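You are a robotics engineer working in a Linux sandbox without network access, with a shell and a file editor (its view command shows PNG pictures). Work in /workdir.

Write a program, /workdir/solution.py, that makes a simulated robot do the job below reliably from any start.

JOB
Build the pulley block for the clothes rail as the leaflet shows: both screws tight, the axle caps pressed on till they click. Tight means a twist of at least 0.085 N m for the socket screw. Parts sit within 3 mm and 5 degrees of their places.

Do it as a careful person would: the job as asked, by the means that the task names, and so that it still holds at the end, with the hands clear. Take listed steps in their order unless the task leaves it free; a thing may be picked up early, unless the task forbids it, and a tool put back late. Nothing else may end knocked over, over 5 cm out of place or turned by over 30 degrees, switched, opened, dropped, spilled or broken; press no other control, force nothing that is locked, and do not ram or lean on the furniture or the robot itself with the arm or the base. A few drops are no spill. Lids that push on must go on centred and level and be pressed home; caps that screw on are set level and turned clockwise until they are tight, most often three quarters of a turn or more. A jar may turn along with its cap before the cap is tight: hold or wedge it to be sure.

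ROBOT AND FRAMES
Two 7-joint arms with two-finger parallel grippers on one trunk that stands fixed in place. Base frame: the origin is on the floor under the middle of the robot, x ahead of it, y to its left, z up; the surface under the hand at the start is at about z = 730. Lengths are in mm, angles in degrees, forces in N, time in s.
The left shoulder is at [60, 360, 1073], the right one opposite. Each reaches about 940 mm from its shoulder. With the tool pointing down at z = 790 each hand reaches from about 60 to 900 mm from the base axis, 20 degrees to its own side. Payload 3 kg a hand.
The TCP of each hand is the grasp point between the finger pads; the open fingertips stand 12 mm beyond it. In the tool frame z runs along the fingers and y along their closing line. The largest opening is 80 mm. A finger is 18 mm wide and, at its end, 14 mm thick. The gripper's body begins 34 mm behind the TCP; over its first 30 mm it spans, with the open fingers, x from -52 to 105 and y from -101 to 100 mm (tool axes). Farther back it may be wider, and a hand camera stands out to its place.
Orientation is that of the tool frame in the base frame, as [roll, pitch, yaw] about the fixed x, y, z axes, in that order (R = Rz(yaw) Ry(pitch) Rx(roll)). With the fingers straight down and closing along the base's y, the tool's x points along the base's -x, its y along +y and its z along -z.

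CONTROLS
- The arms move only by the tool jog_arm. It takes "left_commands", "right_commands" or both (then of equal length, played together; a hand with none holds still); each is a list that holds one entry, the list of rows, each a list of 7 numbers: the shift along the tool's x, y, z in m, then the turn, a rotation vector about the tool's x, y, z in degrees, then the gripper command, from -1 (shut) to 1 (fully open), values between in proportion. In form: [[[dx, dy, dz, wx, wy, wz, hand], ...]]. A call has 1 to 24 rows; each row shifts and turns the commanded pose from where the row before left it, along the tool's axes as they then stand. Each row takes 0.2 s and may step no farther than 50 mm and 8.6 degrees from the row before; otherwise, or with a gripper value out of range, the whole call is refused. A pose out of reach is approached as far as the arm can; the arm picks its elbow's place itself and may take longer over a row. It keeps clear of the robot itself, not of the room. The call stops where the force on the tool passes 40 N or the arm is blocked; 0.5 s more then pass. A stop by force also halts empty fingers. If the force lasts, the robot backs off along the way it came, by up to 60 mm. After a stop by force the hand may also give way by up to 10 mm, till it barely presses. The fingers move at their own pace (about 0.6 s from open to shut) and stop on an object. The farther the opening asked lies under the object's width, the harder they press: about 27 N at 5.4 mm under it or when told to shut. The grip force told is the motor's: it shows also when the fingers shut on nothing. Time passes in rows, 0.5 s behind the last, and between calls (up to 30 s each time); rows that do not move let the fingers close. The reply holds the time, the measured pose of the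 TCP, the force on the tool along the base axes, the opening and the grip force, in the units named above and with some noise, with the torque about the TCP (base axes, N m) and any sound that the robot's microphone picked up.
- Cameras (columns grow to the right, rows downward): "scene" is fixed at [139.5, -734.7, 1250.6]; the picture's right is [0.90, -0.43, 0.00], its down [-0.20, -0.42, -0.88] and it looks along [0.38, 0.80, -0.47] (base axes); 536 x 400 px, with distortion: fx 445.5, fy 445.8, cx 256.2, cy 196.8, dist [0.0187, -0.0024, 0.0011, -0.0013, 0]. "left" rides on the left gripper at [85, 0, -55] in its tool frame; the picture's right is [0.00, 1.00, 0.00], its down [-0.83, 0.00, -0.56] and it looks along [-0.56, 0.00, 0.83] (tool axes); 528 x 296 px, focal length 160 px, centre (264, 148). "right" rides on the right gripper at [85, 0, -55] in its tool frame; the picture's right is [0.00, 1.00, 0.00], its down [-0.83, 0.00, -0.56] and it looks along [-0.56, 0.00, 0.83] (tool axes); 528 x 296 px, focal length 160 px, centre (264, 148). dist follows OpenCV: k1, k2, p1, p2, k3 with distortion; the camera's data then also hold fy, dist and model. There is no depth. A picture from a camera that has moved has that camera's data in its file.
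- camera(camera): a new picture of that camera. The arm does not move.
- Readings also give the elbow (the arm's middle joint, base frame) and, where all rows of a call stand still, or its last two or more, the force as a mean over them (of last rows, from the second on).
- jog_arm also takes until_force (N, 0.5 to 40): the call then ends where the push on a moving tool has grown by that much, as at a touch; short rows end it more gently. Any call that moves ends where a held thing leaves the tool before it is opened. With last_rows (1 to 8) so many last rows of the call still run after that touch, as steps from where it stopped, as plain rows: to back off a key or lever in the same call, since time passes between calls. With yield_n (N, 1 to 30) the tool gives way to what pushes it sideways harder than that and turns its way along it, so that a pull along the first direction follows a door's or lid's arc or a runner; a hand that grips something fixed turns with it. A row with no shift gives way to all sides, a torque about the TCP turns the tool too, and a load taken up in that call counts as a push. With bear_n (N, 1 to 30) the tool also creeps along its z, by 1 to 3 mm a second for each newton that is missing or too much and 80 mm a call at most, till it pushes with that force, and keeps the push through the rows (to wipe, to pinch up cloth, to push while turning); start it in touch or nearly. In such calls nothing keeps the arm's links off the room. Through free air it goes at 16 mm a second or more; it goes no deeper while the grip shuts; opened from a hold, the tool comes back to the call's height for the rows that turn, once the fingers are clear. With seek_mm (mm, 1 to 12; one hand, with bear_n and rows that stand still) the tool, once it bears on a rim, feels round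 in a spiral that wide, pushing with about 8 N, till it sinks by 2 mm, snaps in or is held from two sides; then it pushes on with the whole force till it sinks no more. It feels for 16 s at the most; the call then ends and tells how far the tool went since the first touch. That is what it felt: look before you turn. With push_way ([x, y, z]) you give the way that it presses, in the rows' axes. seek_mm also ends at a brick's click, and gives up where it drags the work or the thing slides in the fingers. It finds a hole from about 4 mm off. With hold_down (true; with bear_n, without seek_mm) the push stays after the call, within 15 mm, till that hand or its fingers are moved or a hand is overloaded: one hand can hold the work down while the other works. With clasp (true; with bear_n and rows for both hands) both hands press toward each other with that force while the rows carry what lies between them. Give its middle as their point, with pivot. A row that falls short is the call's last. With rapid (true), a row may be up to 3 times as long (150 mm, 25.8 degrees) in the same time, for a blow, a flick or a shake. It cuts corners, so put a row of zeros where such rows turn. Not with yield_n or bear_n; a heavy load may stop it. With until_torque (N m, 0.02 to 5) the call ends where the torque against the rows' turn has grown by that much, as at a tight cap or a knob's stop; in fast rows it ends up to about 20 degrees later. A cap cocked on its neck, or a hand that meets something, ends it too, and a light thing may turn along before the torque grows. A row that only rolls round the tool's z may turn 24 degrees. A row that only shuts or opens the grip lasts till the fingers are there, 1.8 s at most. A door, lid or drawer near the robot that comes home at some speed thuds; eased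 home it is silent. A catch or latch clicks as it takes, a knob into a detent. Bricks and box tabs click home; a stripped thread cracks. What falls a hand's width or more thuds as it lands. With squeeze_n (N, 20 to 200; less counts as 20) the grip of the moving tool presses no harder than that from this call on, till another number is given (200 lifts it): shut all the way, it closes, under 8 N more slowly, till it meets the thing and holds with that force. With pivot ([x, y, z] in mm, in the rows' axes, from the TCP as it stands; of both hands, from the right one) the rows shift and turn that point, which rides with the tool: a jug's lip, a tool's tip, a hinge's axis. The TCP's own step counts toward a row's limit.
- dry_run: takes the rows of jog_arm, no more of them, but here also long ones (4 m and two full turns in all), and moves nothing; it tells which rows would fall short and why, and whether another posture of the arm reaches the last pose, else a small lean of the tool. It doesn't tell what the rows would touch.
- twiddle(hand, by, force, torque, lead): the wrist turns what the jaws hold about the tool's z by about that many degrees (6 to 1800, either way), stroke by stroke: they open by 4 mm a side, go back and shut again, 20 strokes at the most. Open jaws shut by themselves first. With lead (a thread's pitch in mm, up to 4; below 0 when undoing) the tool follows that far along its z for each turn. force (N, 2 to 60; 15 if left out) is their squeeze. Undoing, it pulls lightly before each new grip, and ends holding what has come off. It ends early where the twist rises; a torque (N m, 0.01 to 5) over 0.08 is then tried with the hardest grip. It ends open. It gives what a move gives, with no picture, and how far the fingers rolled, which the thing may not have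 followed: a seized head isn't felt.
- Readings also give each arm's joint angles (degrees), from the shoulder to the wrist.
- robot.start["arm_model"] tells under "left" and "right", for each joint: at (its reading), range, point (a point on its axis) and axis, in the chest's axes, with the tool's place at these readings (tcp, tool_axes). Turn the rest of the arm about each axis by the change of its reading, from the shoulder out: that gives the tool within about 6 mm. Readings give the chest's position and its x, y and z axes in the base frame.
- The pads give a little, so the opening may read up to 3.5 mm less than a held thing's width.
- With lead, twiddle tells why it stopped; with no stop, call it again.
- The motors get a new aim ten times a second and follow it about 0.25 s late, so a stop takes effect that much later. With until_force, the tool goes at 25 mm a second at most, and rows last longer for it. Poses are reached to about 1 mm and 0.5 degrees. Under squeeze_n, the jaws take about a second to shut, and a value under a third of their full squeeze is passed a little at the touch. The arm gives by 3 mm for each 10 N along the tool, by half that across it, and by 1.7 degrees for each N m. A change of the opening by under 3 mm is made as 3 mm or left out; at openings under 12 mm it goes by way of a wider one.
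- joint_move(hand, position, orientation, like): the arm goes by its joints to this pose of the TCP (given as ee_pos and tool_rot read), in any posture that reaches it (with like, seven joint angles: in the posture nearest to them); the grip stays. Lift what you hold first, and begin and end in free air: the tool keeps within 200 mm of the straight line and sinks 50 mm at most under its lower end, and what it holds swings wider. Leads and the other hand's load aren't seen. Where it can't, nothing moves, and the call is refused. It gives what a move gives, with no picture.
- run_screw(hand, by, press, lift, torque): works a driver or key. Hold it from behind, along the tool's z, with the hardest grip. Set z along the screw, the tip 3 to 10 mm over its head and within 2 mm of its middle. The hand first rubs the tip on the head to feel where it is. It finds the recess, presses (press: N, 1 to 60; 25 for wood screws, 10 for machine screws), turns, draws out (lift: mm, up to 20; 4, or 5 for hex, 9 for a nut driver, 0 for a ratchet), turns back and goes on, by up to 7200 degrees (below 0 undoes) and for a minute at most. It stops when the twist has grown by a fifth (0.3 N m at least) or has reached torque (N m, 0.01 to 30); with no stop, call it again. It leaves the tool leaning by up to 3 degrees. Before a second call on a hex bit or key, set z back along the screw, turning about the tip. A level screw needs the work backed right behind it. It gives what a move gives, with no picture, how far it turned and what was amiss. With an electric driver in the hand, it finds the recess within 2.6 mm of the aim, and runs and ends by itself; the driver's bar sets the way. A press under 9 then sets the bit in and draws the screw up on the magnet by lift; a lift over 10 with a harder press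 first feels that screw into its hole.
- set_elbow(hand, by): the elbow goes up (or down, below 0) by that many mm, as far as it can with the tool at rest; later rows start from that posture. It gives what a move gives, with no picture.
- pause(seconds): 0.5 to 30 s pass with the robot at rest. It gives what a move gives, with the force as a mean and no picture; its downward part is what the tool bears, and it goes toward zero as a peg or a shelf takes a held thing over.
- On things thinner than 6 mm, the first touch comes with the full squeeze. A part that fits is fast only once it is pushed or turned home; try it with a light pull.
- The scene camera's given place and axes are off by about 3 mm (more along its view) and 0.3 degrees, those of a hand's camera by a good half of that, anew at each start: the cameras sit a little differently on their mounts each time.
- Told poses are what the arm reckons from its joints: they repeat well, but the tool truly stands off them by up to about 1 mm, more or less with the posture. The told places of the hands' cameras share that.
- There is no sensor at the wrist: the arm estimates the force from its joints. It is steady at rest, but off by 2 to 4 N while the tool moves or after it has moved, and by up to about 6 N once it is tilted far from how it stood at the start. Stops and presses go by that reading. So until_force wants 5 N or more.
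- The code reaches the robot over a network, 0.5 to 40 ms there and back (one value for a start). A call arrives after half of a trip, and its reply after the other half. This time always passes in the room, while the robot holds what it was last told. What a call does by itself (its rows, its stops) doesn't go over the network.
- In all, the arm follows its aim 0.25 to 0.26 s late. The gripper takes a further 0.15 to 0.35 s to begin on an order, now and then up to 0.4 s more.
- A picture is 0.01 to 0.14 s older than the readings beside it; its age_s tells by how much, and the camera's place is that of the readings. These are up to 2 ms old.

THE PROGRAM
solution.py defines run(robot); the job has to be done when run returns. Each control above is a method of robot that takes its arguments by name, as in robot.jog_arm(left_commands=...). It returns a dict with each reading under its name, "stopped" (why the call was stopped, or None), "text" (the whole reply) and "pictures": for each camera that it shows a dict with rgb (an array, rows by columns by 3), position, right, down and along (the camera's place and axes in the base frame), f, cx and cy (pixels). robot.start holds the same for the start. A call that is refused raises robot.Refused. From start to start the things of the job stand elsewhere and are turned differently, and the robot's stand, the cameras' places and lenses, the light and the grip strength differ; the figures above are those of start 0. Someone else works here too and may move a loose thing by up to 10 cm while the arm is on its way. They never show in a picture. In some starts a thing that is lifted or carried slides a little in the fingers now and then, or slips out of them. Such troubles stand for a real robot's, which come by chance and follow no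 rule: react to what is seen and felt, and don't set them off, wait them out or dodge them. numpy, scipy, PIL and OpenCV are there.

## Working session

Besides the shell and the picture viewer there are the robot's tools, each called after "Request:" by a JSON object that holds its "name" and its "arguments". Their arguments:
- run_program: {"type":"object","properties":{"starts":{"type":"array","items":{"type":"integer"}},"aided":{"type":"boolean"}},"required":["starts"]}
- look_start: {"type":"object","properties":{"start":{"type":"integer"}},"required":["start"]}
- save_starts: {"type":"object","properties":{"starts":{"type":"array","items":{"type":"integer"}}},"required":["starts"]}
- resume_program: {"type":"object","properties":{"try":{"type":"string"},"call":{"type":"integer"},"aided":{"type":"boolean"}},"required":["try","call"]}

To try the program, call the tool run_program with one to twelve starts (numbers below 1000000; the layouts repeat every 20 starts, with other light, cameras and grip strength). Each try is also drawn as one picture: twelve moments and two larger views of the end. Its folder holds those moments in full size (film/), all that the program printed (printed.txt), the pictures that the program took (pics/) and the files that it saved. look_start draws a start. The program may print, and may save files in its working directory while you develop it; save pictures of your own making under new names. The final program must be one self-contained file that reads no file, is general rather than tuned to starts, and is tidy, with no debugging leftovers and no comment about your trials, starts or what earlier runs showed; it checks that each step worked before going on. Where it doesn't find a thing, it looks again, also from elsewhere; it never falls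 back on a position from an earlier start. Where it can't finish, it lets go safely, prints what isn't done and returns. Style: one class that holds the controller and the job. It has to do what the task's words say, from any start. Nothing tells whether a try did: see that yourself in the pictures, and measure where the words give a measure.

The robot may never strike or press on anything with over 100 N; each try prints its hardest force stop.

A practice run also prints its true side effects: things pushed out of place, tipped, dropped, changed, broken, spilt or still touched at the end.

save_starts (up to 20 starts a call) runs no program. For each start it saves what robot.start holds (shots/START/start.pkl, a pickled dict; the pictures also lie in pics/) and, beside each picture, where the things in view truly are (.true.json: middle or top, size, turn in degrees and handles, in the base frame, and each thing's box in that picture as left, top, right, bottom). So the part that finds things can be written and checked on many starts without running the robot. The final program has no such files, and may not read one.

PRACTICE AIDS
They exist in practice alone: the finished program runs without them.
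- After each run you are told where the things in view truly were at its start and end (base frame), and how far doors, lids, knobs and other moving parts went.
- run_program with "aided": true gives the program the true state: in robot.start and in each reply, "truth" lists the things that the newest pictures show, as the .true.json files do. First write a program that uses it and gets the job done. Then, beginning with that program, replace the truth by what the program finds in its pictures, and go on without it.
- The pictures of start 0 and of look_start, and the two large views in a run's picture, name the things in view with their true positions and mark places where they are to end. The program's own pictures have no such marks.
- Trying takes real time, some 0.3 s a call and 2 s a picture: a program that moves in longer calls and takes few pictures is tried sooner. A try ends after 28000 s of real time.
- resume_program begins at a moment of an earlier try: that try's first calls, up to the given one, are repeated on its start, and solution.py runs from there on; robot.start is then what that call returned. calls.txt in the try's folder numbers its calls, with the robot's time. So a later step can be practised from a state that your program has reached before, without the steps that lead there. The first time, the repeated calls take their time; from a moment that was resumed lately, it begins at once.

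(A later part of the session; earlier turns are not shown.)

Request:
{"name": "run_program", "arguments": {"starts": [132,133,134,135,136,137,138,139,140,141,142,143], "aided": true}}

```text
start 132: the program crashed; ended at 3 s after 1 calls; force stops 0; side effects: none; picture: runs/020_start132/film.png
truly, at the start (base frame, mm): upper cheek middle [623.0, -49.0, 758.0], turned -90.0 degrees; axle middle [445.0, 115.0, 769.0], turned -90.0 degrees; flanged bush middle [473.0, 252.0, 744.0], turned -38.0 degrees; large sheave middle [618.0, 82.0, 749.0], turned 177.0 degrees; axle middle [500.0, 115.0, 769.0], turned -90.0 degrees; flanged bush middle [368.0, -16.0, 751.0], turned -177.0 degrees; small sheave middle [607.0, 283.0, 737.0], turned -176.0 degrees; hanging eye middle [396.0, -173.0, 753.0], turned 113.0 degrees; spacer middle [322.0, -126.0, 753.0], turned -73.0 degrees; axle cap middle [355.0, -312.0, 748.0], turned 87.0 degrees; socket screw middle [495.0, -215.0, 769.0], turned -90.0 degrees; axle cap middle [370.0, -233.0, 748.0], turned 170.0 degrees; socket screw middle [545.0, -215.0, 769.0], turned -90.0 degrees; hex screwdriver middle [590.0, -305.0, 815.0], turned -90.0 degrees; lower cheek middle [525.0, -49.0, 748.0], turned -90.0 degrees; pulley board middle [495.0, -50.0, 760.0], turned -90.0 degrees
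truly, at the end (base frame, mm): upper cheek middle [623.0, -49.0, 758.0], turned -90.0 degrees; axle middle [445.0, 115.0, 769.0], turned -90.0 degrees; flanged bush middle [473.0, 252.0, 744.0], turned -38.0 degrees; large sheave middle [618.0, 82.0, 749.0], turned 177.0 degrees; axle middle [500.0, 115.0, 769.0], turned -90.0 degrees; flanged bush middle [368.0, -16.0, 751.0], turned -177.0 degrees; small sheave middle [607.0, 283.0, 737.0], turned -176.0 degrees; hanging eye middle [396.0, -173.0, 753.0], turned 113.0 degrees; spacer middle [322.0, -126.0, 753.0], turned -73.0 degrees; axle cap middle [355.0, -312.0, 748.0], turned 87.0 degrees; socket screw middle [495.0, -215.0, 769.0], turned -90.0 degrees; axle cap middle [370.0, -233.0, 748.0], turned 170.0 degrees; socket screw middle [545.0, -215.0, 769.0], turned -90.0 degrees; hex screwdriver middle [590.0, -305.0, 815.0], turned -90.0 degrees; lower cheek middle [525.0, -49.0, 748.0], turned -90.0 degrees; pulley board middle [495.0, -50.0, 760.0], turned -90.0 degrees
^^^^^^^^^^^^^^^^^^^^^^^^^^^^^^^^^^^^
        'F', r[h + '_contact_force'], 'Mz', r[h + '_moment'][2], 'w', r[h + '_width'], held, extra[:110])
        ^^^^^^^^^^^^^^^^^^^^^^^^^^^^^^^^^^^^^^^^^^^^^^^^^^^^^^^^^^^^^^^^^^^^^^^^^^^^^^^^^^^^^^^^^^^^^^^^^
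  File "solution.py", line 1329, in log
    def log(*a): print('%4d %6.1f' % (S.n, S.b.reading['clock']), *a, file=L)
                 ~~~~~^^^^^^^^^^^^^^^^^^^^^^^^^^^^^^^^^^^^^^^^^^^^^^^^^^^^^^^
TypeError: MAIN.<locals>.<lambda>() got an unexpected keyword argument 'file'

During handling of the above exception, another exception occurred:

Traceback (most recent call last):
  File "solution.py", line 1419, in run
    try: MAIN(b)
         ~~~~^^^
  File "solution.py", line 1472, in MAIN
    step('prepare', b.prepare)
    ~~~~^^^^^^^^^^^^^^^^^^^^^^
  File "solution.py", line 1464, in step
    except Exception: b.log(_tb.format_exc())
                      ~~~~~^^^^^^^^^^^^^^^^^^
  File "solution.py", line 1329, in log
    def log(*a): print('%4d %6.1f' % (S.n, S.b.reading['clock']), *a, file=L)
                 ~~~~~^^^^^^^^^^^^^^^^^^^^^^^^^^^^^^^^^^^^^^^^^^^^^^^^^^^^^^^
TypeError: MAIN.<locals>.<lambda>() got an unexpected keyword argument 'file'

During handling of the above exception, another exception occurred:

Traceback (most recent call last):
  File "solution.py", line 1420, in run
    except Exception: log(_tb.format_exc()); print(_tb.format_exc()[-1200:])
                      ~~~^^^^^^^^^^^^^^^^^^
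  File "solution.py", line 1329, in log
    def log(*a): print('%4d %6.1f' % (S.n, S.b.reading['clock']), *a, file=L)
                 ~~~~~^^^^^^^^^^^^^^^^^^^^^^^^^^^^^^^^^^^^^^^^^^^^^^^^^^^^^^^
TypeError: MAIN.<locals>.<lambda>() got an unexpected keyword argument 'file'

During handling of the above exception, another exception occurred:

Traceback (most recent call last):
  File "solution.py", line 1422, in run
    log('END cpu %.0f' % (_time.process_time() - S.t0))
    ~~~^^^^^^^^^^^^^^^^^^^^^^^^^^^^^^^^^^^^^^^^^^^^^^^^
  File "solution.py", line 1329, in log
    def log(*a): print('%4d %6.1f' % (S.n, S.b.reading['clock']), *a, file=L)
                 ~~~~~^^^^^^^^^^^^^^^^^^^^^^^^^^^^^^^^^^^^^^^^^^^^^^^^^^^^^^^
TypeError: MAIN.<locals>.<lambda>() got an unexpected keyword argument 'file'

start 133: the program crashed; ended at 3 s after 1 calls; force stops 0; side effects: none; picture: runs/020_start133/film.png
truly, at the start (base frame, mm): upper cheek middle [573.0, 51.0, 758.0], turned -90.0 degrees; axle middle [395.0, 215.0, 769.0], turned -90.0 degrees; flanged bush middle [382.0, 153.0, 751.0], turned 158.0 degrees; large sheave middle [593.0, 336.0, 749.0], turned 65.0 degrees; axle middle [450.0, 215.0, 769.0], turned -90.0 degrees; flanged bush middle [439.0, 329.0, 751.0], turned 38.0 degrees; small sheave middle [562.0, 212.0, 749.0], turned -105.0 degrees; hanging eye middle [330.0, 312.0, 753.0], turned -20.0 degrees; spacer middle [323.0, -146.0, 753.0], turned 150.0 degrees; axle cap middle [457.0, -64.0, 748.0], turned -85.0 degrees; socket screw middle [445.0, -115.0, 769.0], turned -90.0 degrees; axle cap middle [491.0, -309.0, 736.0], turned 163.0 degrees; socket screw middle [495.0, -115.0, 769.0], turned -90.0 degrees; hex screwdriver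 middle [540.0, -205.0, 815.0], turned -90.0 degrees; lower cheek middle [475.0, 51.0, 748.0], turned -90.0 degrees; pulley board middle [445.0, 50.0, 760.0], turned -90.0 degrees
truly, at the end (base frame, mm): upper cheek middle [573.0, 51.0, 758.0], turned -90.0 degrees; axle middle [395.0, 215.0, 769.0], turned -90.0 degrees; flanged bush middle [382.0, 153.0, 751.0], turned 158.0 degrees; large sheave middle [593.0, 336.0, 749.0], turned 65.0 degrees; axle middle [450.0, 215.0, 769.0], turned -90.0 degrees; flanged bush middle [439.0, 329.0, 751.0], turned 38.0 degrees; small sheave middle [562.0, 212.0, 749.0], turned -105.0 degrees; hanging eye middle [330.0, 312.0, 753.0], turned -20.0 degrees; spacer middle [323.0, -146.0, 753.0], turned 150.0 degrees; axle cap middle [457.0, -64.0, 748.0], turned -85.0 degrees; socket screw middle [445.0, -115.0, 769.0], turned -90.0 degrees; axle cap middle [491.0, -309.0, 736.0], turned 163.0 degrees; socket screw middle [495.0, -115.0, 769.0], turned -90.0 degrees; hex screwdriver middle [540.0, -205.0, 815.0], turned -90.0 degrees; lower cheek middle [475.0, 51.0, 748.0], turned -90.0 degrees; pulley board middle [445.0, 50.0, 760.0], turned -90.0 degrees
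^^^^^^^^^^^^^^^^^^^^^^^^^^^^^^^^^^^^
        'F', r[h + '_contact_force'], 'Mz', r[h + '_moment'][2], 'w', r[h + '_width'], held, extra[:110])
        ^^^^^^^^^^^^^^^^^^^^^^^^^^^^^^^^^^^^^^^^^^^^^^^^^^^^^^^^^^^^^^^^^^^^^^^^^^^^^^^^^^^^^^^^^^^^^^^^^
  File "solution.py", line 1329, in log
    def log(*a): print('%4d %6.1f' % (S.n, S.b.reading['clock']), *a, file=L)
                 ~~~~~^^^^^^^^^^^^^^^^^^^^^^^^^^^^^^^^^^^^^^^^^^^^^^^^^^^^^^^
TypeError: MAIN.<locals>.<lambda>() got an unexpected keyword argument 'file'

During handling of the above exception, another exception occurred:

Traceback (most recent call last):
  File "solution.py", line 1419, in run
    try: MAIN(b)
         ~~~~^^^
  File "solution.py", line 1472, in MAIN
    step('prepare', b.prepare)
    ~~~~^^^^^^^^^^^^^^^^^^^^^^
  File "solution.py", line 1464, in step
    except Exception: b.log(_tb.format_exc())
                      ~~~~~^^^^^^^^^^^^^^^^^^
  File "solution.py", line 1329, in log
    def log(*a): print('%4d %6.1f' % (S.n, S.b.reading['clock']), *a, file=L)
                 ~~~~~^^^^^^^^^^^^^^^^^^^^^^^^^^^^^^^^^^^^^^^^^^^^^^^^^^^^^^^
TypeError: MAIN.<locals>.<lambda>() got an unexpected keyword argument 'file'

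During handling of the above exception, another exception occurred:

Traceback (most recent call last):
  File "solution.py", line 1420, in run
    except Exception: log(_tb.format_exc()); print(_tb.format_exc()[-1200:])
                      ~~~^^^^^^^^^^^^^^^^^^
  File "solution.py", line 1329, in log
    def log(*a): print('%4d %6.1f' % (S.n, S.b.reading['clock']), *a, file=L)
                 ~~~~~^^^^^^^^^^^^^^^^^^^^^^^^^^^^^^^^^^^^^^^^^^^^^^^^^^^^^^^
TypeError: MAIN.<locals>.<lambda>() got an unexpected keyword argument 'file'

During handling of the above exception, another exception occurred:

Traceback (most recent call last):
  File "solution.py", line 1422, in run
    log('END cpu %.0f' % (_time.process_time() - S.t0))
    ~~~^^^^^^^^^^^^^^^^^^^^^^^^^^^^^^^^^^^^^^^^^^^^^^^^
  File "solution.py", line 1329, in log
    def log(*a): print('%4d %6.1f' % (S.n, S.b.reading['clock']), *a, file=L)
                 ~~~~~^^^^^^^^^^^^^^^^^^^^^^^^^^^^^^^^^^^^^^^^^^^^^^^^^^^^^^^
TypeError: MAIN.<locals>.<lambda>() got an unexpected keyword argument 'file'

start 134: the program crashed; ended at 3 s after 1 calls; force stops 0; side effects: none; picture: runs/020_start134/film.png
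truly, at the start (base frame, mm): upper cheek middle [573.0, 1.0, 758.0], turned -90.0 degrees; axle middle [395.0, 165.0, 769.0], turned -90.0 degrees; flanged bush middle [366.0, 227.0, 751.0], turned -112.0 degrees; large sheave middle [554.0, 278.0, 749.0], turned -151.0 degrees; axle middle [450.0, 165.0, 769.0], turned -90.0 degrees; flanged bush middle [420.0, 118.0, 751.0], turned -33.0 degrees; small sheave middle [524.0, 162.0, 749.0], turned -175.0 degrees; hanging eye middle [335.0, 23.0, 753.0], turned -18.0 degrees; spacer middle [277.0, -87.0, 753.0], turned -175.0 degrees; axle cap middle [452.0, -338.0, 736.0], turned -138.0 degrees; socket screw middle [445.0, -165.0, 769.0], turned -90.0 degrees; axle cap middle [331.0, -204.0, 748.0], turned -107.0 degrees; socket screw middle [495.0, -165.0, 769.0], turned -90.0 degrees; hex screwdriver middle [540.0, -255.0, 815.0], turned -90.0 degrees; lower cheek middle [475.0, 1.0, 748.0], turned -90.0 degrees; pulley board middle [445.0, 0.0, 760.0], turned -90.0 degrees
truly, at the end (base frame, mm): upper cheek middle [573.0, 1.0, 758.0], turned -90.0 degrees; axle middle [395.0, 165.0, 769.0], turned -90.0 degrees; flanged bush middle [366.0, 227.0, 751.0], turned -112.0 degrees; large sheave middle [554.0, 278.0, 749.0], turned -151.0 degrees; axle middle [450.0, 165.0, 769.0], turned -90.0 degrees; flanged bush middle [420.0, 118.0, 751.0], turned -33.0 degrees; small sheave middle [524.0, 162.0, 749.0], turned -175.0 degrees; hanging eye middle [335.0, 23.0, 753.0], turned -18.0 degrees; spacer middle [277.0, -87.0, 753.0], turned -175.0 degrees; axle cap middle [452.0, -338.0, 736.0], turned -138.0 degrees; socket screw middle [445.0, -165.0, 769.0], turned -90.0 degrees; axle cap middle [331.0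, -204.0, 748.0], turned -107.0 degrees; socket screw middle [495.0, -165.0, 769.0], turned -90.0 degrees; hex screwdriver middle [540.0, -255.0, 815.0], turned -90.0 degrees; lower cheek middle [475.0, 1.0, 748.0], turned -90.0 degrees; pulley leaflet middle [768.0, 25.0, 863.0], turned -95.0 degrees
^^^^^^^^^^^^^^^^^^^^^^^^^^^^^^^^^^^^
        'F', r[h + '_contact_force'], 'Mz', r[h + '_moment'][2], 'w', r[h + '_width'], held, extra[:110])
        ^^^^^^^^^^^^^^^^^^^^^^^^^^^^^^^^^^^^^^^^^^^^^^^^^^^^^^^^^^^^^^^^^^^^^^^^^^^^^^^^^^^^^^^^^^^^^^^^^
  File "solution.py", line 1329, in log
    def log(*a): print('%4d %6.1f' % (S.n, S.b.reading['clock']), *a, file=L)
                 ~~~~~^^^^^^^^^^^^^^^^^^^^^^^^^^^^^^^^^^^^^^^^^^^^^^^^^^^^^^^
TypeError: MAIN.<locals>.<lambda>() got an unexpected keyword argument 'file'

During handling of the above exception, another exception occurred:

Traceback (most recent call last):
  File "solution.py", line 1419, in run
    try: MAIN(b)
         ~~~~^^^
  File "solution.py", line 1472, in MAIN
    step('prepare', b.prepare)
    ~~~~^^^^^^^^^^^^^^^^^^^^^^
  File "solution.py", line 1464, in step
    except Exception: b.log(_tb.format_exc())
                      ~~~~~^^^^^^^^^^^^^^^^^^
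  File "solution.py", line 1329, in log
    def log(*a): print('%4d %6.1f' % (S.n, S.b.reading['clock']), *a, file=L)
                 ~~~~~^^^^^^^^^^^^^^^^^^^^^^^^^^^^^^^^^^^^^^^^^^^^^^^^^^^^^^^
TypeError: MAIN.<locals>.<lambda>() got an unexpected keyword argument 'file'

During handling of the above exception, another exception occurred:

Traceback (most recent call last):
  File "solution.py", line 1420, in run
    except Exception: log(_tb.format_exc()); print(_tb.format_exc()[-1200:])
                      ~~~^^^^^^^^^^^^^^^^^^
  File "solution.py", line 1329, in log
    def log(*a): print('%4d %6.1f' % (S.n, S.b.reading['clock']), *a, file=L)
                 ~~~~~^^^^^^^^^^^^^^^^^^^^^^^^^^^^^^^^^^^^^^^^^^^^^^^^^^^^^^^
TypeError: MAIN.<locals>.<lambda>() got an unexpected keyword argument 'file'

During handling of the above exception, another exception occurred:

Traceback (most recent call last):
  File "solution.py", line 1422, in run
    log('END cpu %.0f' % (_time.process_time() - S.t0))
    ~~~^^^^^^^^^^^^^^^^^^^^^^^^^^^^^^^^^^^^^^^^^^^^^^^^
  File "solution.py", line 1329, in log
    def log(*a): print('%4d %6.1f' % (S.n, S.b.reading['clock']), *a, file=L)
                 ~~~~~^^^^^^^^^^^^^^^^^^^^^^^^^^^^^^^^^^^^^^^^^^^^^^^^^^^^^^^
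TypeError: MAIN.<locals>.<lambda>() got an unexpected keyword argument 'file'

start 135: the program crashed; ended at 3 s after 1 calls; force stops 0; side effects: none; picture: runs/020_start135/film.png
truly, at the start (base frame, mm): upper cheek middle [573.0, -49.0, 758.0], turned -90.0 degrees; axle middle [395.0, 115.0, 769.0], turned -90.0 degrees; flanged bush middle [356.0, 161.0, 751.0], turned 21.0 degrees; large sheave middle [603.0, 211.0, 749.0], turned 167.0 degrees; axle middle [450.0, 115.0, 769.0], turned -90.0 degrees; flanged bush middle [302.0, 128.0, 751.0], turned 160.0 degrees; small sheave middle [512.0, 136.0, 749.0], turned -179.0 degrees; hanging eye middle [455.0, 282.0, 741.0], turned 59.0 degrees; spacer middle [397.0, 24.0, 753.0], turned 46.0 degrees; axle cap middle [350.0, -170.0, 748.0], turned 127.0 degrees; socket screw middle [445.0, -215.0, 769.0], turned -90.0 degrees; axle cap middle [355.0, -387.0, 736.0], turned -93.0 degrees; socket screw middle [495.0, -215.0, 769.0], turned -90.0 degrees; hex screwdriver middle [540.0, -305.0, 815.0], turned -90.0 degrees; lower cheek middle [475.0, -49.0, 748.0], turned -90.0 degrees; pulley leaflet middle [786.0, -4.0, 863.0], turned -88.0 degrees
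truly, at the end (base frame, mm): upper cheek middle [573.0, -49.0, 758.0], turned -90.0 degrees; axle middle [395.0, 115.0, 769.0], turned -90.0 degrees; flanged bush middle [356.0, 161.0, 751.0], turned 21.0 degrees; large sheave middle [603.0, 211.0, 749.0], turned 167.0 degrees; axle middle [450.0, 115.0, 769.0], turned -90.0 degrees; flanged bush middle [302.0, 128.0, 751.0], turned 160.0 degrees; small sheave middle [512.0, 136.0, 749.0], turned -179.0 degrees; hanging eye middle [455.0, 282.0, 741.0], turned 59.0 degrees; spacer middle [397.0, 24.0, 753.0], turned 46.0 degrees; axle cap middle [350.0, -170.0, 748.0], turned 127.0 degrees; socket screw middle [445.0, -215.0, 769.0], turned -90.0 degrees; axle cap middle [355.0, -387.0, 736.0], turned -93.0 degrees; socket screw middle [495.0, -215.0, 769.0], turned -90.0 degrees; hex screwdriver middle [540.0, -305.0, 815.0], turned -90.0 degrees; lower cheek middle [475.0, -49.0, 748.0], turned -90.0 degrees; pulley leaflet middle [786.0, -4.0, 863.0], turned -88.0 degrees
^^^^^^^^^^^^^^^^^^^^^^^^^^^^^^^^^^^^
        'F', r[h + '_contact_force'], 'Mz', r[h + '_moment'][2], 'w', r[h + '_width'], held, extra[:110])
        ^^^^^^^^^^^^^^^^^^^^^^^^^^^^^^^^^^^^^^^^^^^^^^^^^^^^^^^^^^^^^^^^^^^^^^^^^^^^^^^^^^^^^^^^^^^^^^^^^
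  File "solution.py", line 1329, in log
    def log(*a): print('%4d %6.1f' % (S.n, S.b.reading['clock']), *a, file=L)
                 ~~~~~^^^^^^^^^^^^^^^^^^^^^^^^^^^^^^^^^^^^^^^^^^^^^^^^^^^^^^^
TypeError: MAIN.<locals>.<lambda>() got an unexpected keyword argument 'file'

During handling of the above exception, another exception occurred:

Traceback (most recent call last):
  File "solution.py", line 1419, in run
    try: MAIN(b)
         ~~~~^^^
  File "solution.py", line 1472, in MAIN
    step('prepare', b.prepare)
    ~~~~^^^^^^^^^^^^^^^^^^^^^^
  File "solution.py", line 1464, in step
    except Exception: b.log(_tb.format_exc())
                      ~~~~~^^^^^^^^^^^^^^^^^^
  File "solution.py", line 1329, in log
    def log(*a): print('%4d %6.1f' % (S.n, S.b.reading['clock']), *a, file=L)
                 ~~~~~^^^^^^^^^^^^^^^^^^^^^^^^^^^^^^^^^^^^^^^^^^^^^^^^^^^^^^^
TypeError: MAIN.<locals>.<lambda>() got an unexpected keyword argument 'file'

During handling of the above exception, another exception occurred:

Traceback (most recent call last):
  File "solution.py", line 1420, in run
    except Exception: log(_tb.format_exc()); print(_tb.format_exc()[-1200:])
                      ~~~^^^^^^^^^^^^^^^^^^
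  File "solution.py", line 1329, in log
    def log(*a): print('%4d %6.1f' % (S.n, S.b.reading['clock']), *a, file=L)
                 ~~~~~^^^^^^^^^^^^^^^^^^^^^^^^^^^^^^^^^^^^^^^^^^^^^^^^^^^^^^^
TypeError: MAIN.<locals>.<lambda>() got an unexpected keyword argument 'file'

During handling of the above exception, another exception occurred:

Traceback (most recent call last):
  File "solution.py", line 1422, in run
    log('END cpu %.0f' % (_time.process_time() - S.t0))
    ~~~^^^^^^^^^^^^^^^^^^^^^^^^^^^^^^^^^^^^^^^^^^^^^^^^
  File "solution.py", line 1329, in log
    def log(*a): print('%4d %6.1f' % (S.n, S.b.reading['clock']), *a, file=L)
                 ~~~~~^^^^^^^^^^^^^^^^^^^^^^^^^^^^^^^^^^^^^^^^^^^^^^^^^^^^^^^
TypeError: MAIN.<locals>.<lambda>() got an unexpected keyword argument 'file'

start 136: the program crashed; ended at 3 s after 1 calls; force stops 0; side effects: none; picture: runs/020_start136/film.png
truly, at the start (base frame, mm): upper cheek middle [573.0, -49.0, 758.0], turned -90.0 degrees; axle middle [395.0, 115.0, 769.0], turned -90.0 degrees; flanged bush middle [294.0, -57.0, 751.0], turned -65.0 degrees; large sheave middle [580.0, 257.0, 744.0], turned 126.0 degrees; axle middle [450.0, 115.0, 769.0], turned -90.0 degrees; flanged bush middle [331.0, 106.0, 751.0], turned -30.0 degrees; small sheave middle [565.0, 179.0, 749.0], turned -124.0 degrees; hanging eye middle [335.0, 181.0, 753.0], turned -5.0 degrees; spacer middle [435.0, 262.0, 740.0], turned -3.0 degrees; axle cap middle [372.0, -185.0, 748.0], turned -47.0 degrees; socket screw middle [445.0, -215.0, 769.0], turned -90.0 degrees; axle cap middle [393.0, -146.0, 748.0], turned -122.0 degrees; socket screw middle [495.0, -215.0, 769.0], turned -90.0 degrees; hex screwdriver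 middle [540.0, -305.0, 815.0], turned -90.0 degrees; lower cheek middle [475.0, -49.0, 748.0], turned -90.0 degrees; pulley leaflet middle [776.0, -161.0, 863.0], turned -83.0 degrees
truly, at the end (base frame, mm): upper cheek middle [573.0, -49.0, 758.0], turned -90.0 degrees; axle middle [395.0, 115.0, 769.0], turned -90.0 degrees; flanged bush middle [294.0, -57.0, 751.0], turned -65.0 degrees; large sheave middle [580.0, 257.0, 744.0], turned 126.0 degrees; axle middle [450.0, 115.0, 769.0], turned -90.0 degrees; flanged bush middle [331.0, 106.0, 751.0], turned -30.0 degrees; small sheave middle [565.0, 179.0, 749.0], turned -124.0 degrees; hanging eye middle [335.0, 181.0, 753.0], turned -5.0 degrees; spacer middle [435.0, 262.0, 740.0], turned -3.0 degrees; axle cap middle [372.0, -185.0, 748.0], turned -47.0 degrees; socket screw middle [445.0, -215.0, 769.0], turned -90.0 degrees; axle cap middle [393.0, -146.0, 748.0], turned -122.0 degrees; socket screw middle [495.0, -215.0, 769.0], turned -90.0 degrees; hex screwdriver middle [540.0, -305.0, 815.0], turned -90.0 degrees; lower cheek middle [475.0, -49.0, 748.0], turned -90.0 degrees; pulley leaflet middle [776.0, -161.0, 863.0], turned -83.0 degrees
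^^^^^^^^^^^^^^^^^^^^^^^^^^^^^^^^^^^^
        'F', r[h + '_contact_force'], 'Mz', r[h + '_moment'][2], 'w', r[h + '_width'], held, extra[:110])
        ^^^^^^^^^^^^^^^^^^^^^^^^^^^^^^^^^^^^^^^^^^^^^^^^^^^^^^^^^^^^^^^^^^^^^^^^^^^^^^^^^^^^^^^^^^^^^^^^^
  File "solution.py", line 1329, in log
    def log(*a): print('%4d %6.1f' % (S.n, S.b.reading['clock']), *a, file=L)
                 ~~~~~^^^^^^^^^^^^^^^^^^^^^^^^^^^^^^^^^^^^^^^^^^^^^^^^^^^^^^^
TypeError: MAIN.<locals>.<lambda>() got an unexpected keyword argument 'file'

During handling of the above exception, another exception occurred:

Traceback (most recent call last):
  File "solution.py", line 1419, in run
    try: MAIN(b)
         ~~~~^^^
  File "solution.py", line 1472, in MAIN
    step('prepare', b.prepare)
    ~~~~^^^^^^^^^^^^^^^^^^^^^^
  File "solution.py", line 1464, in step
    except Exception: b.log(_tb.format_exc())
                      ~~~~~^^^^^^^^^^^^^^^^^^
  File "solution.py", line 1329, in log
    def log(*a): print('%4d %6.1f' % (S.n, S.b.reading['clock']), *a, file=L)
                 ~~~~~^^^^^^^^^^^^^^^^^^^^^^^^^^^^^^^^^^^^^^^^^^^^^^^^^^^^^^^
TypeError: MAIN.<locals>.<lambda>() got an unexpected keyword argument 'file'

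During handling of the above exception, another exception occurred:

Traceback (most recent call last):
  File "solution.py", line 1420, in run
    except Exception: log(_tb.format_exc()); print(_tb.format_exc()[-1200:])
                      ~~~^^^^^^^^^^^^^^^^^^
  File "solution.py", line 1329, in log
    def log(*a): print('%4d %6.1f' % (S.n, S.b.reading['clock']), *a, file=L)
                 ~~~~~^^^^^^^^^^^^^^^^^^^^^^^^^^^^^^^^^^^^^^^^^^^^^^^^^^^^^^^
TypeError: MAIN.<locals>.<lambda>() got an unexpected keyword argument 'file'

During handling of the above exception, another exception occurred:

Traceback (most recent call last):
  File "solution.py", line 1422, in run
    log('END cpu %.0f' % (_time.process_time() - S.t0))
    ~~~^^^^^^^^^^^^^^^^^^^^^^^^^^^^^^^^^^^^^^^^^^^^^^^^
  File "solution.py", line 1329, in log
    def log(*a): print('%4d %6.1f' % (S.n, S.b.reading['clock']), *a, file=L)
                 ~~~~~^^^^^^^^^^^^^^^^^^^^^^^^^^^^^^^^^^^^^^^^^^^^^^^^^^^^^^^
TypeError: MAIN.<locals>.<lambda>() got an unexpected keyword argument 'file'

start 137: the program crashed; ended at 4 s after 1 calls; force stops 0; side effects: none; picture: runs/020_start137/film.png
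truly, at the start (base frame, mm): upper cheek middle [573.0, -49.0, 758.0], turned -90.0 degrees; axle middle [395.0, 115.0, 769.0], turned -90.0 degrees; flanged bush middle [338.0, 37.0, 751.0], turned 24.0 degrees; large sheave middle [578.0, 256.0, 745.0], turned 159.0 degrees; axle middle [450.0, 115.0, 769.0], turned -90.0 degrees; flanged bush middle [473.0, 263.0, 739.0], turned -143.0 degrees; small sheave middle [580.0, -212.0, 749.0], turned 103.0 degrees; hanging eye middle [278.0, -13.0, 753.0], turned -91.0 degrees; spacer middle [425.0, -169.0, 753.0], turned 39.0 degrees; axle cap middle [333.0, -43.0, 748.0], turned -73.0 degrees; socket screw middle [445.0, -215.0, 769.0], turned -90.0 degrees; axle cap middle [336.0, -224.0, 748.0], turned -44.0 degrees; socket screw middle [495.0, -215.0, 769.0], turned -90.0 degrees; hex screwdriver middle [540.0, -305.0, 815.0], turned -90.0 degrees; lower cheek middle [475.0, -49.0, 748.0], turned -90.0 degrees; pulley board middle [445.0, -50.0, 760.0], turned -90.0 degrees
truly, at the end (base frame, mm): upper cheek middle [573.0, -49.0, 758.0], turned -90.0 degrees; axle middle [395.0, 115.0, 769.0], turned -90.0 degrees; flanged bush middle [338.0, 37.0, 751.0], turned 24.0 degrees; large sheave middle [578.0, 256.0, 745.0], turned 159.0 degrees; axle middle [450.0, 115.0, 769.0], turned -90.0 degrees; flanged bush middle [473.0, 263.0, 739.0], turned -143.0 degrees; small sheave middle [580.0, -212.0, 749.0], turned 103.0 degrees; hanging eye middle [278.0, -13.0, 753.0], turned -91.0 degrees; spacer middle [425.0, -169.0, 753.0], turned 39.0 degrees; axle cap middle [333.0, -43.0, 748.0], turned -73.0 degrees; socket screw middle [445.0, -215.0, 769.0], turned -90.0 degrees; axle cap middle [336.0, -224.0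, 748.0], turned -44.0 degrees; socket screw middle [495.0, -215.0, 769.0], turned -90.0 degrees; hex screwdriver middle [540.0, -305.0, 815.0], turned -90.0 degrees; lower cheek middle [475.0, -49.0, 748.0], turned -90.0 degrees; pulley leaflet middle [772.0, -134.0, 863.0], turned -98.0 degrees
^^^^^^^^^^^^^^^^^^^^^^^^^^^^^^^^^^^^
        'F', r[h + '_contact_force'], 'Mz', r[h + '_moment'][2], 'w', r[h + '_width'], held, extra[:110])
        ^^^^^^^^^^^^^^^^^^^^^^^^^^^^^^^^^^^^^^^^^^^^^^^^^^^^^^^^^^^^^^^^^^^^^^^^^^^^^^^^^^^^^^^^^^^^^^^^^
  File "solution.py", line 1329, in log
    def log(*a): print('%4d %6.1f' % (S.n, S.b.reading['clock']), *a, file=L)
                 ~~~~~^^^^^^^^^^^^^^^^^^^^^^^^^^^^^^^^^^^^^^^^^^^^^^^^^^^^^^^
TypeError: MAIN.<locals>.<lambda>() got an unexpected keyword argument 'file'

During handling of the above exception, another exception occurred:

Traceback (most recent call last):
  File "solution.py", line 1419, in run
    try: MAIN(b)
         ~~~~^^^
  File "solution.py", line 1472, in MAIN
    step('prepare', b.prepare)
    ~~~~^^^^^^^^^^^^^^^^^^^^^^
  File "solution.py", line 1464, in step
    except Exception: b.log(_tb.format_exc())
                      ~~~~~^^^^^^^^^^^^^^^^^^
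  File "solution.py", line 1329, in log
    def log(*a): print('%4d %6.1f' % (S.n, S.b.reading['clock']), *a, file=L)
                 ~~~~~^^^^^^^^^^^^^^^^^^^^^^^^^^^^^^^^^^^^^^^^^^^^^^^^^^^^^^^
TypeError: MAIN.<locals>.<lambda>() got an unexpected keyword argument 'file'

During handling of the above exception, another exception occurred:

Traceback (most recent call last):
  File "solution.py", line 1420, in run
    except Exception: log(_tb.format_exc()); print(_tb.format_exc()[-1200:])
                      ~~~^^^^^^^^^^^^^^^^^^
  File "solution.py", line 1329, in log
    def log(*a): print('%4d %6.1f' % (S.n, S.b.reading['clock']), *a, file=L)
                 ~~~~~^^^^^^^^^^^^^^^^^^^^^^^^^^^^^^^^^^^^^^^^^^^^^^^^^^^^^^^
TypeError: MAIN.<locals>.<lambda>() got an unexpected keyword argument 'file'

During handling of the above exception, another exception occurred:

Traceback (most recent call last):
  File "solution.py", line 1422, in run
    log('END cpu %.0f' % (_time.process_time() - S.t0))
    ~~~^^^^^^^^^^^^^^^^^^^^^^^^^^^^^^^^^^^^^^^^^^^^^^^^
  File "solution.py", line 1329, in log
    def log(*a): print('%4d %6.1f' % (S.n, S.b.reading['clock']), *a, file=L)
                 ~~~~~^^^^^^^^^^^^^^^^^^^^^^^^^^^^^^^^^^^^^^^^^^^^^^^^^^^^^^^
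TypeError: MAIN.<locals>.<lambda>() got an unexpected keyword argument 'file'

start 138: the program crashed; ended at 3 s after 1 calls; force stops 0; side effects: none; picture: runs/020_start138/film.png
truly, at the start (base frame, mm): upper cheek middle [673.0, 51.0, 758.0], turned -90.0 degrees; axle middle [495.0, 215.0, 769.0], turned -90.0 degrees; flanged bush middle [529.0, 366.0, 739.0], turned 32.0 degrees; large sheave middle [714.0, 360.0, 744.0], turned -59.0 degrees; axle middle [550.0, 215.0, 769.0], turned -90.0 degrees; flanged bush middle [449.0, 365.0, 739.0], turned 1.0 degrees; small sheave middle [691.0, 260.0, 749.0], turned 72.0 degrees; hanging eye middle [419.0, 109.0, 753.0], turned 123.0 degrees; spacer middle [493.0, -276.0, 741.0], turned 0.0 degrees; axle cap middle [407.0, -19.0, 748.0], turned 29.0 degrees; socket screw middle [545.0, -115.0, 769.0], turned -90.0 degrees; axle cap middle [495.0, -148.0, 748.0], turned 61.0 degrees; socket screw middle [595.0, -115.0, 769.0], turned -90.0 degrees; hex screwdriver middle [640.0, -205.0, 815.0], turned -90.0 degrees; lower cheek middle [575.0, 51.0, 748.0], turned -90.0 degrees; pulley board middle [545.0, 50.0, 760.0], turned -90.0 degrees
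truly, at the end (base frame, mm): upper cheek middle [673.0, 51.0, 758.0], turned -90.0 degrees; axle middle [495.0, 215.0, 769.0], turned -90.0 degrees; flanged bush middle [529.0, 366.0, 739.0], turned 32.0 degrees; large sheave middle [714.0, 360.0, 744.0], turned -59.0 degrees; axle middle [550.0, 215.0, 769.0], turned -90.0 degrees; flanged bush middle [449.0, 365.0, 739.0], turned 1.0 degrees; small sheave middle [691.0, 260.0, 749.0], turned 72.0 degrees; hanging eye middle [419.0, 109.0, 753.0], turned 123.0 degrees; spacer middle [493.0, -276.0, 741.0], turned 0.0 degrees; axle cap middle [407.0, -19.0, 748.0], turned 29.0 degrees; socket screw middle [545.0, -115.0, 769.0], turned -90.0 degrees; axle cap middle [495.0, -148.0, 748.0], turned 61.0 degrees; socket screw middle [595.0, -115.0, 769.0], turned -90.0 degrees; hex screwdriver middle [640.0, -205.0, 815.0], turned -90.0 degrees; pulley board middle [545.0, 50.0, 760.0], turned -90.0 degrees; lower cheek middle [575.0, 51.0, 748.0], turned -90.0 degrees
^^^^^^^^^^^^^^^^^^^^^^^^^^^^^^^^^^^^
        'F', r[h + '_contact_force'], 'Mz', r[h + '_moment'][2], 'w', r[h + '_width'], held, extra[:110])
        ^^^^^^^^^^^^^^^^^^^^^^^^^^^^^^^^^^^^^^^^^^^^^^^^^^^^^^^^^^^^^^^^^^^^^^^^^^^^^^^^^^^^^^^^^^^^^^^^^
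  File "solution.py", line 1329, in log
    def log(*a): print('%4d %6.1f' % (S.n, S.b.reading['clock']), *a, file=L)
                 ~~~~~^^^^^^^^^^^^^^^^^^^^^^^^^^^^^^^^^^^^^^^^^^^^^^^^^^^^^^^
TypeError: MAIN.<locals>.<lambda>() got an unexpected keyword argument 'file'

During handling of the above exception, another exception occurred:

Traceback (most recent call last):
  File "solution.py", line 1419, in run
    try: MAIN(b)
         ~~~~^^^
  File "solution.py", line 1472, in MAIN
    step('prepare', b.prepare)
    ~~~~^^^^^^^^^^^^^^^^^^^^^^
  File "solution.py", line 1464, in step
    except Exception: b.log(_tb.format_exc())
                      ~~~~~^^^^^^^^^^^^^^^^^^
  File "solution.py", line 1329, in log
    def log(*a): print('%4d %6.1f' % (S.n, S.b.reading['clock']), *a, file=L)
                 ~~~~~^^^^^^^^^^^^^^^^^^^^^^^^^^^^^^^^^^^^^^^^^^^^^^^^^^^^^^^
TypeError: MAIN.<locals>.<lambda>() got an unexpected keyword argument 'file'

During handling of the above exception, another exception occurred:

Traceback (most recent call last):
  File "solution.py", line 1420, in run
    except Exception: log(_tb.format_exc()); print(_tb.format_exc()[-1200:])
                      ~~~^^^^^^^^^^^^^^^^^^
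  File "solution.py", line 1329, in log
    def log(*a): print('%4d %6.1f' % (S.n, S.b.reading['clock']), *a, file=L)
                 ~~~~~^^^^^^^^^^^^^^^^^^^^^^^^^^^^^^^^^^^^^^^^^^^^^^^^^^^^^^^
TypeError: MAIN.<locals>.<lambda>() got an unexpected keyword argument 'file'

During handling of the above exception, another exception occurred:

Traceback (most recent call last):
  File "solution.py", line 1422, in run
    log('END cpu %.0f' % (_time.process_time() - S.t0))
    ~~~^^^^^^^^^^^^^^^^^^^^^^^^^^^^^^^^^^^^^^^^^^^^^^^^
  File "solution.py", line 1329, in log
    def log(*a): print('%4d %6.1f' % (S.n, S.b.reading['clock']), *a, file=L)
                 ~~~~~^^^^^^^^^^^^^^^^^^^^^^^^^^^^^^^^^^^^^^^^^^^^^^^^^^^^^^^
TypeError: MAIN.<locals>.<lambda>() got an unexpected keyword argument 'file'

start 139: the program crashed; ended at 2 s after 1 calls; force stops 0; side effects: none; picture: runs/020_start139/film.png
truly, at the start (base frame, mm): upper cheek middle [573.0, 51.0, 758.0], turned -90.0 degrees; axle middle [395.0, 215.0, 769.0], turned -90.0 degrees; flanged bush middle [481.0, 251.0, 751.0], turned 18.0 degrees; large sheave middle [562.0, 348.0, 747.0], turned 15.0 degrees; axle middle [450.0, 215.0, 769.0], turned -90.0 degrees; flanged bush middle [294.0, 84.0, 751.0], turned -95.0 degrees; small sheave middle [561.0, 193.0, 749.0], turned 144.0 degrees; hanging eye middle [321.0, 152.0, 753.0], turned 32.0 degrees; spacer middle [447.0, 176.0, 753.0], turned 166.0 degrees; axle cap middle [421.0, 67.0, 748.0], turned 48.0 degrees; socket screw middle [445.0, -115.0, 769.0], turned -90.0 degrees; axle cap middle [327.0, -188.0, 748.0], turned -112.0 degrees; socket screw middle [495.0, -115.0, 769.0], turned -90.0 degrees; hex screwdriver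 middle [540.0, -205.0, 815.0], turned -90.0 degrees; lower cheek middle [475.0, 51.0, 748.0], turned -90.0 degrees; pulley board middle [445.0, 50.0, 760.0], turned -90.0 degrees
truly, at the end (base frame, mm): upper cheek middle [573.0, 51.0, 758.0], turned -90.0 degrees; axle middle [395.0, 215.0, 769.0], turned -90.0 degrees; flanged bush middle [481.0, 251.0, 751.0], turned 18.0 degrees; large sheave middle [562.0, 348.0, 747.0], turned 15.0 degrees; axle middle [450.0, 215.0, 769.0], turned -90.0 degrees; flanged bush middle [294.0, 84.0, 751.0], turned -95.0 degrees; small sheave middle [561.0, 193.0, 749.0], turned 144.0 degrees; hanging eye middle [321.0, 152.0, 753.0], turned 32.0 degrees; spacer middle [447.0, 176.0, 753.0], turned 166.0 degrees; axle cap middle [421.0, 67.0, 748.0], turned 48.0 degrees; socket screw middle [445.0, -115.0, 769.0], turned -90.0 degrees; axle cap middle [327.0, -188.0, 748.0], turned -112.0 degrees; socket screw middle [495.0, -115.0, 769.0], turned -90.0 degrees; hex screwdriver middle [540.0, -205.0, 815.0], turned -90.0 degrees; lower cheek middle [475.0, 51.0, 748.0], turned -90.0 degrees; pulley board middle [445.0, 50.0, 760.0], turned -90.0 degrees
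^^^^^^^^^^^^^^^^^^^^^^^^^^^^^^^^^^^^
        'F', r[h + '_contact_force'], 'Mz', r[h + '_moment'][2], 'w', r[h + '_width'], held, extra[:110])
        ^^^^^^^^^^^^^^^^^^^^^^^^^^^^^^^^^^^^^^^^^^^^^^^^^^^^^^^^^^^^^^^^^^^^^^^^^^^^^^^^^^^^^^^^^^^^^^^^^
  File "solution.py", line 1329, in log
    def log(*a): print('%4d %6.1f' % (S.n, S.b.reading['clock']), *a, file=L)
                 ~~~~~^^^^^^^^^^^^^^^^^^^^^^^^^^^^^^^^^^^^^^^^^^^^^^^^^^^^^^^
TypeError: MAIN.<locals>.<lambda>() got an unexpected keyword argument 'file'

During handling of the above exception, another exception occurred:

Traceback (most recent call last):
  File "solution.py", line 1419, in run
    try: MAIN(b)
         ~~~~^^^
  File "solution.py", line 1472, in MAIN
    step('prepare', b.prepare)
    ~~~~^^^^^^^^^^^^^^^^^^^^^^
  File "solution.py", line 1464, in step
    except Exception: b.log(_tb.format_exc())
                      ~~~~~^^^^^^^^^^^^^^^^^^
  File "solution.py", line 1329, in log
    def log(*a): print('%4d %6.1f' % (S.n, S.b.reading['clock']), *a, file=L)
                 ~~~~~^^^^^^^^^^^^^^^^^^^^^^^^^^^^^^^^^^^^^^^^^^^^^^^^^^^^^^^
TypeError: MAIN.<locals>.<lambda>() got an unexpected keyword argument 'file'

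During handling of the above exception, another exception occurred:

Traceback (most recent call last):
  File "solution.py", line 1420, in run
    except Exception: log(_tb.format_exc()); print(_tb.format_exc()[-1200:])
                      ~~~^^^^^^^^^^^^^^^^^^
  File "solution.py", line 1329, in log
    def log(*a): print('%4d %6.1f' % (S.n, S.b.reading['clock']), *a, file=L)
                 ~~~~~^^^^^^^^^^^^^^^^^^^^^^^^^^^^^^^^^^^^^^^^^^^^^^^^^^^^^^^
TypeError: MAIN.<locals>.<lambda>() got an unexpected keyword argument 'file'

During handling of the above exception, another exception occurred:

Traceback (most recent call last):
  File "solution.py", line 1422, in run
    log('END cpu %.0f' % (_time.process_time() - S.t0))
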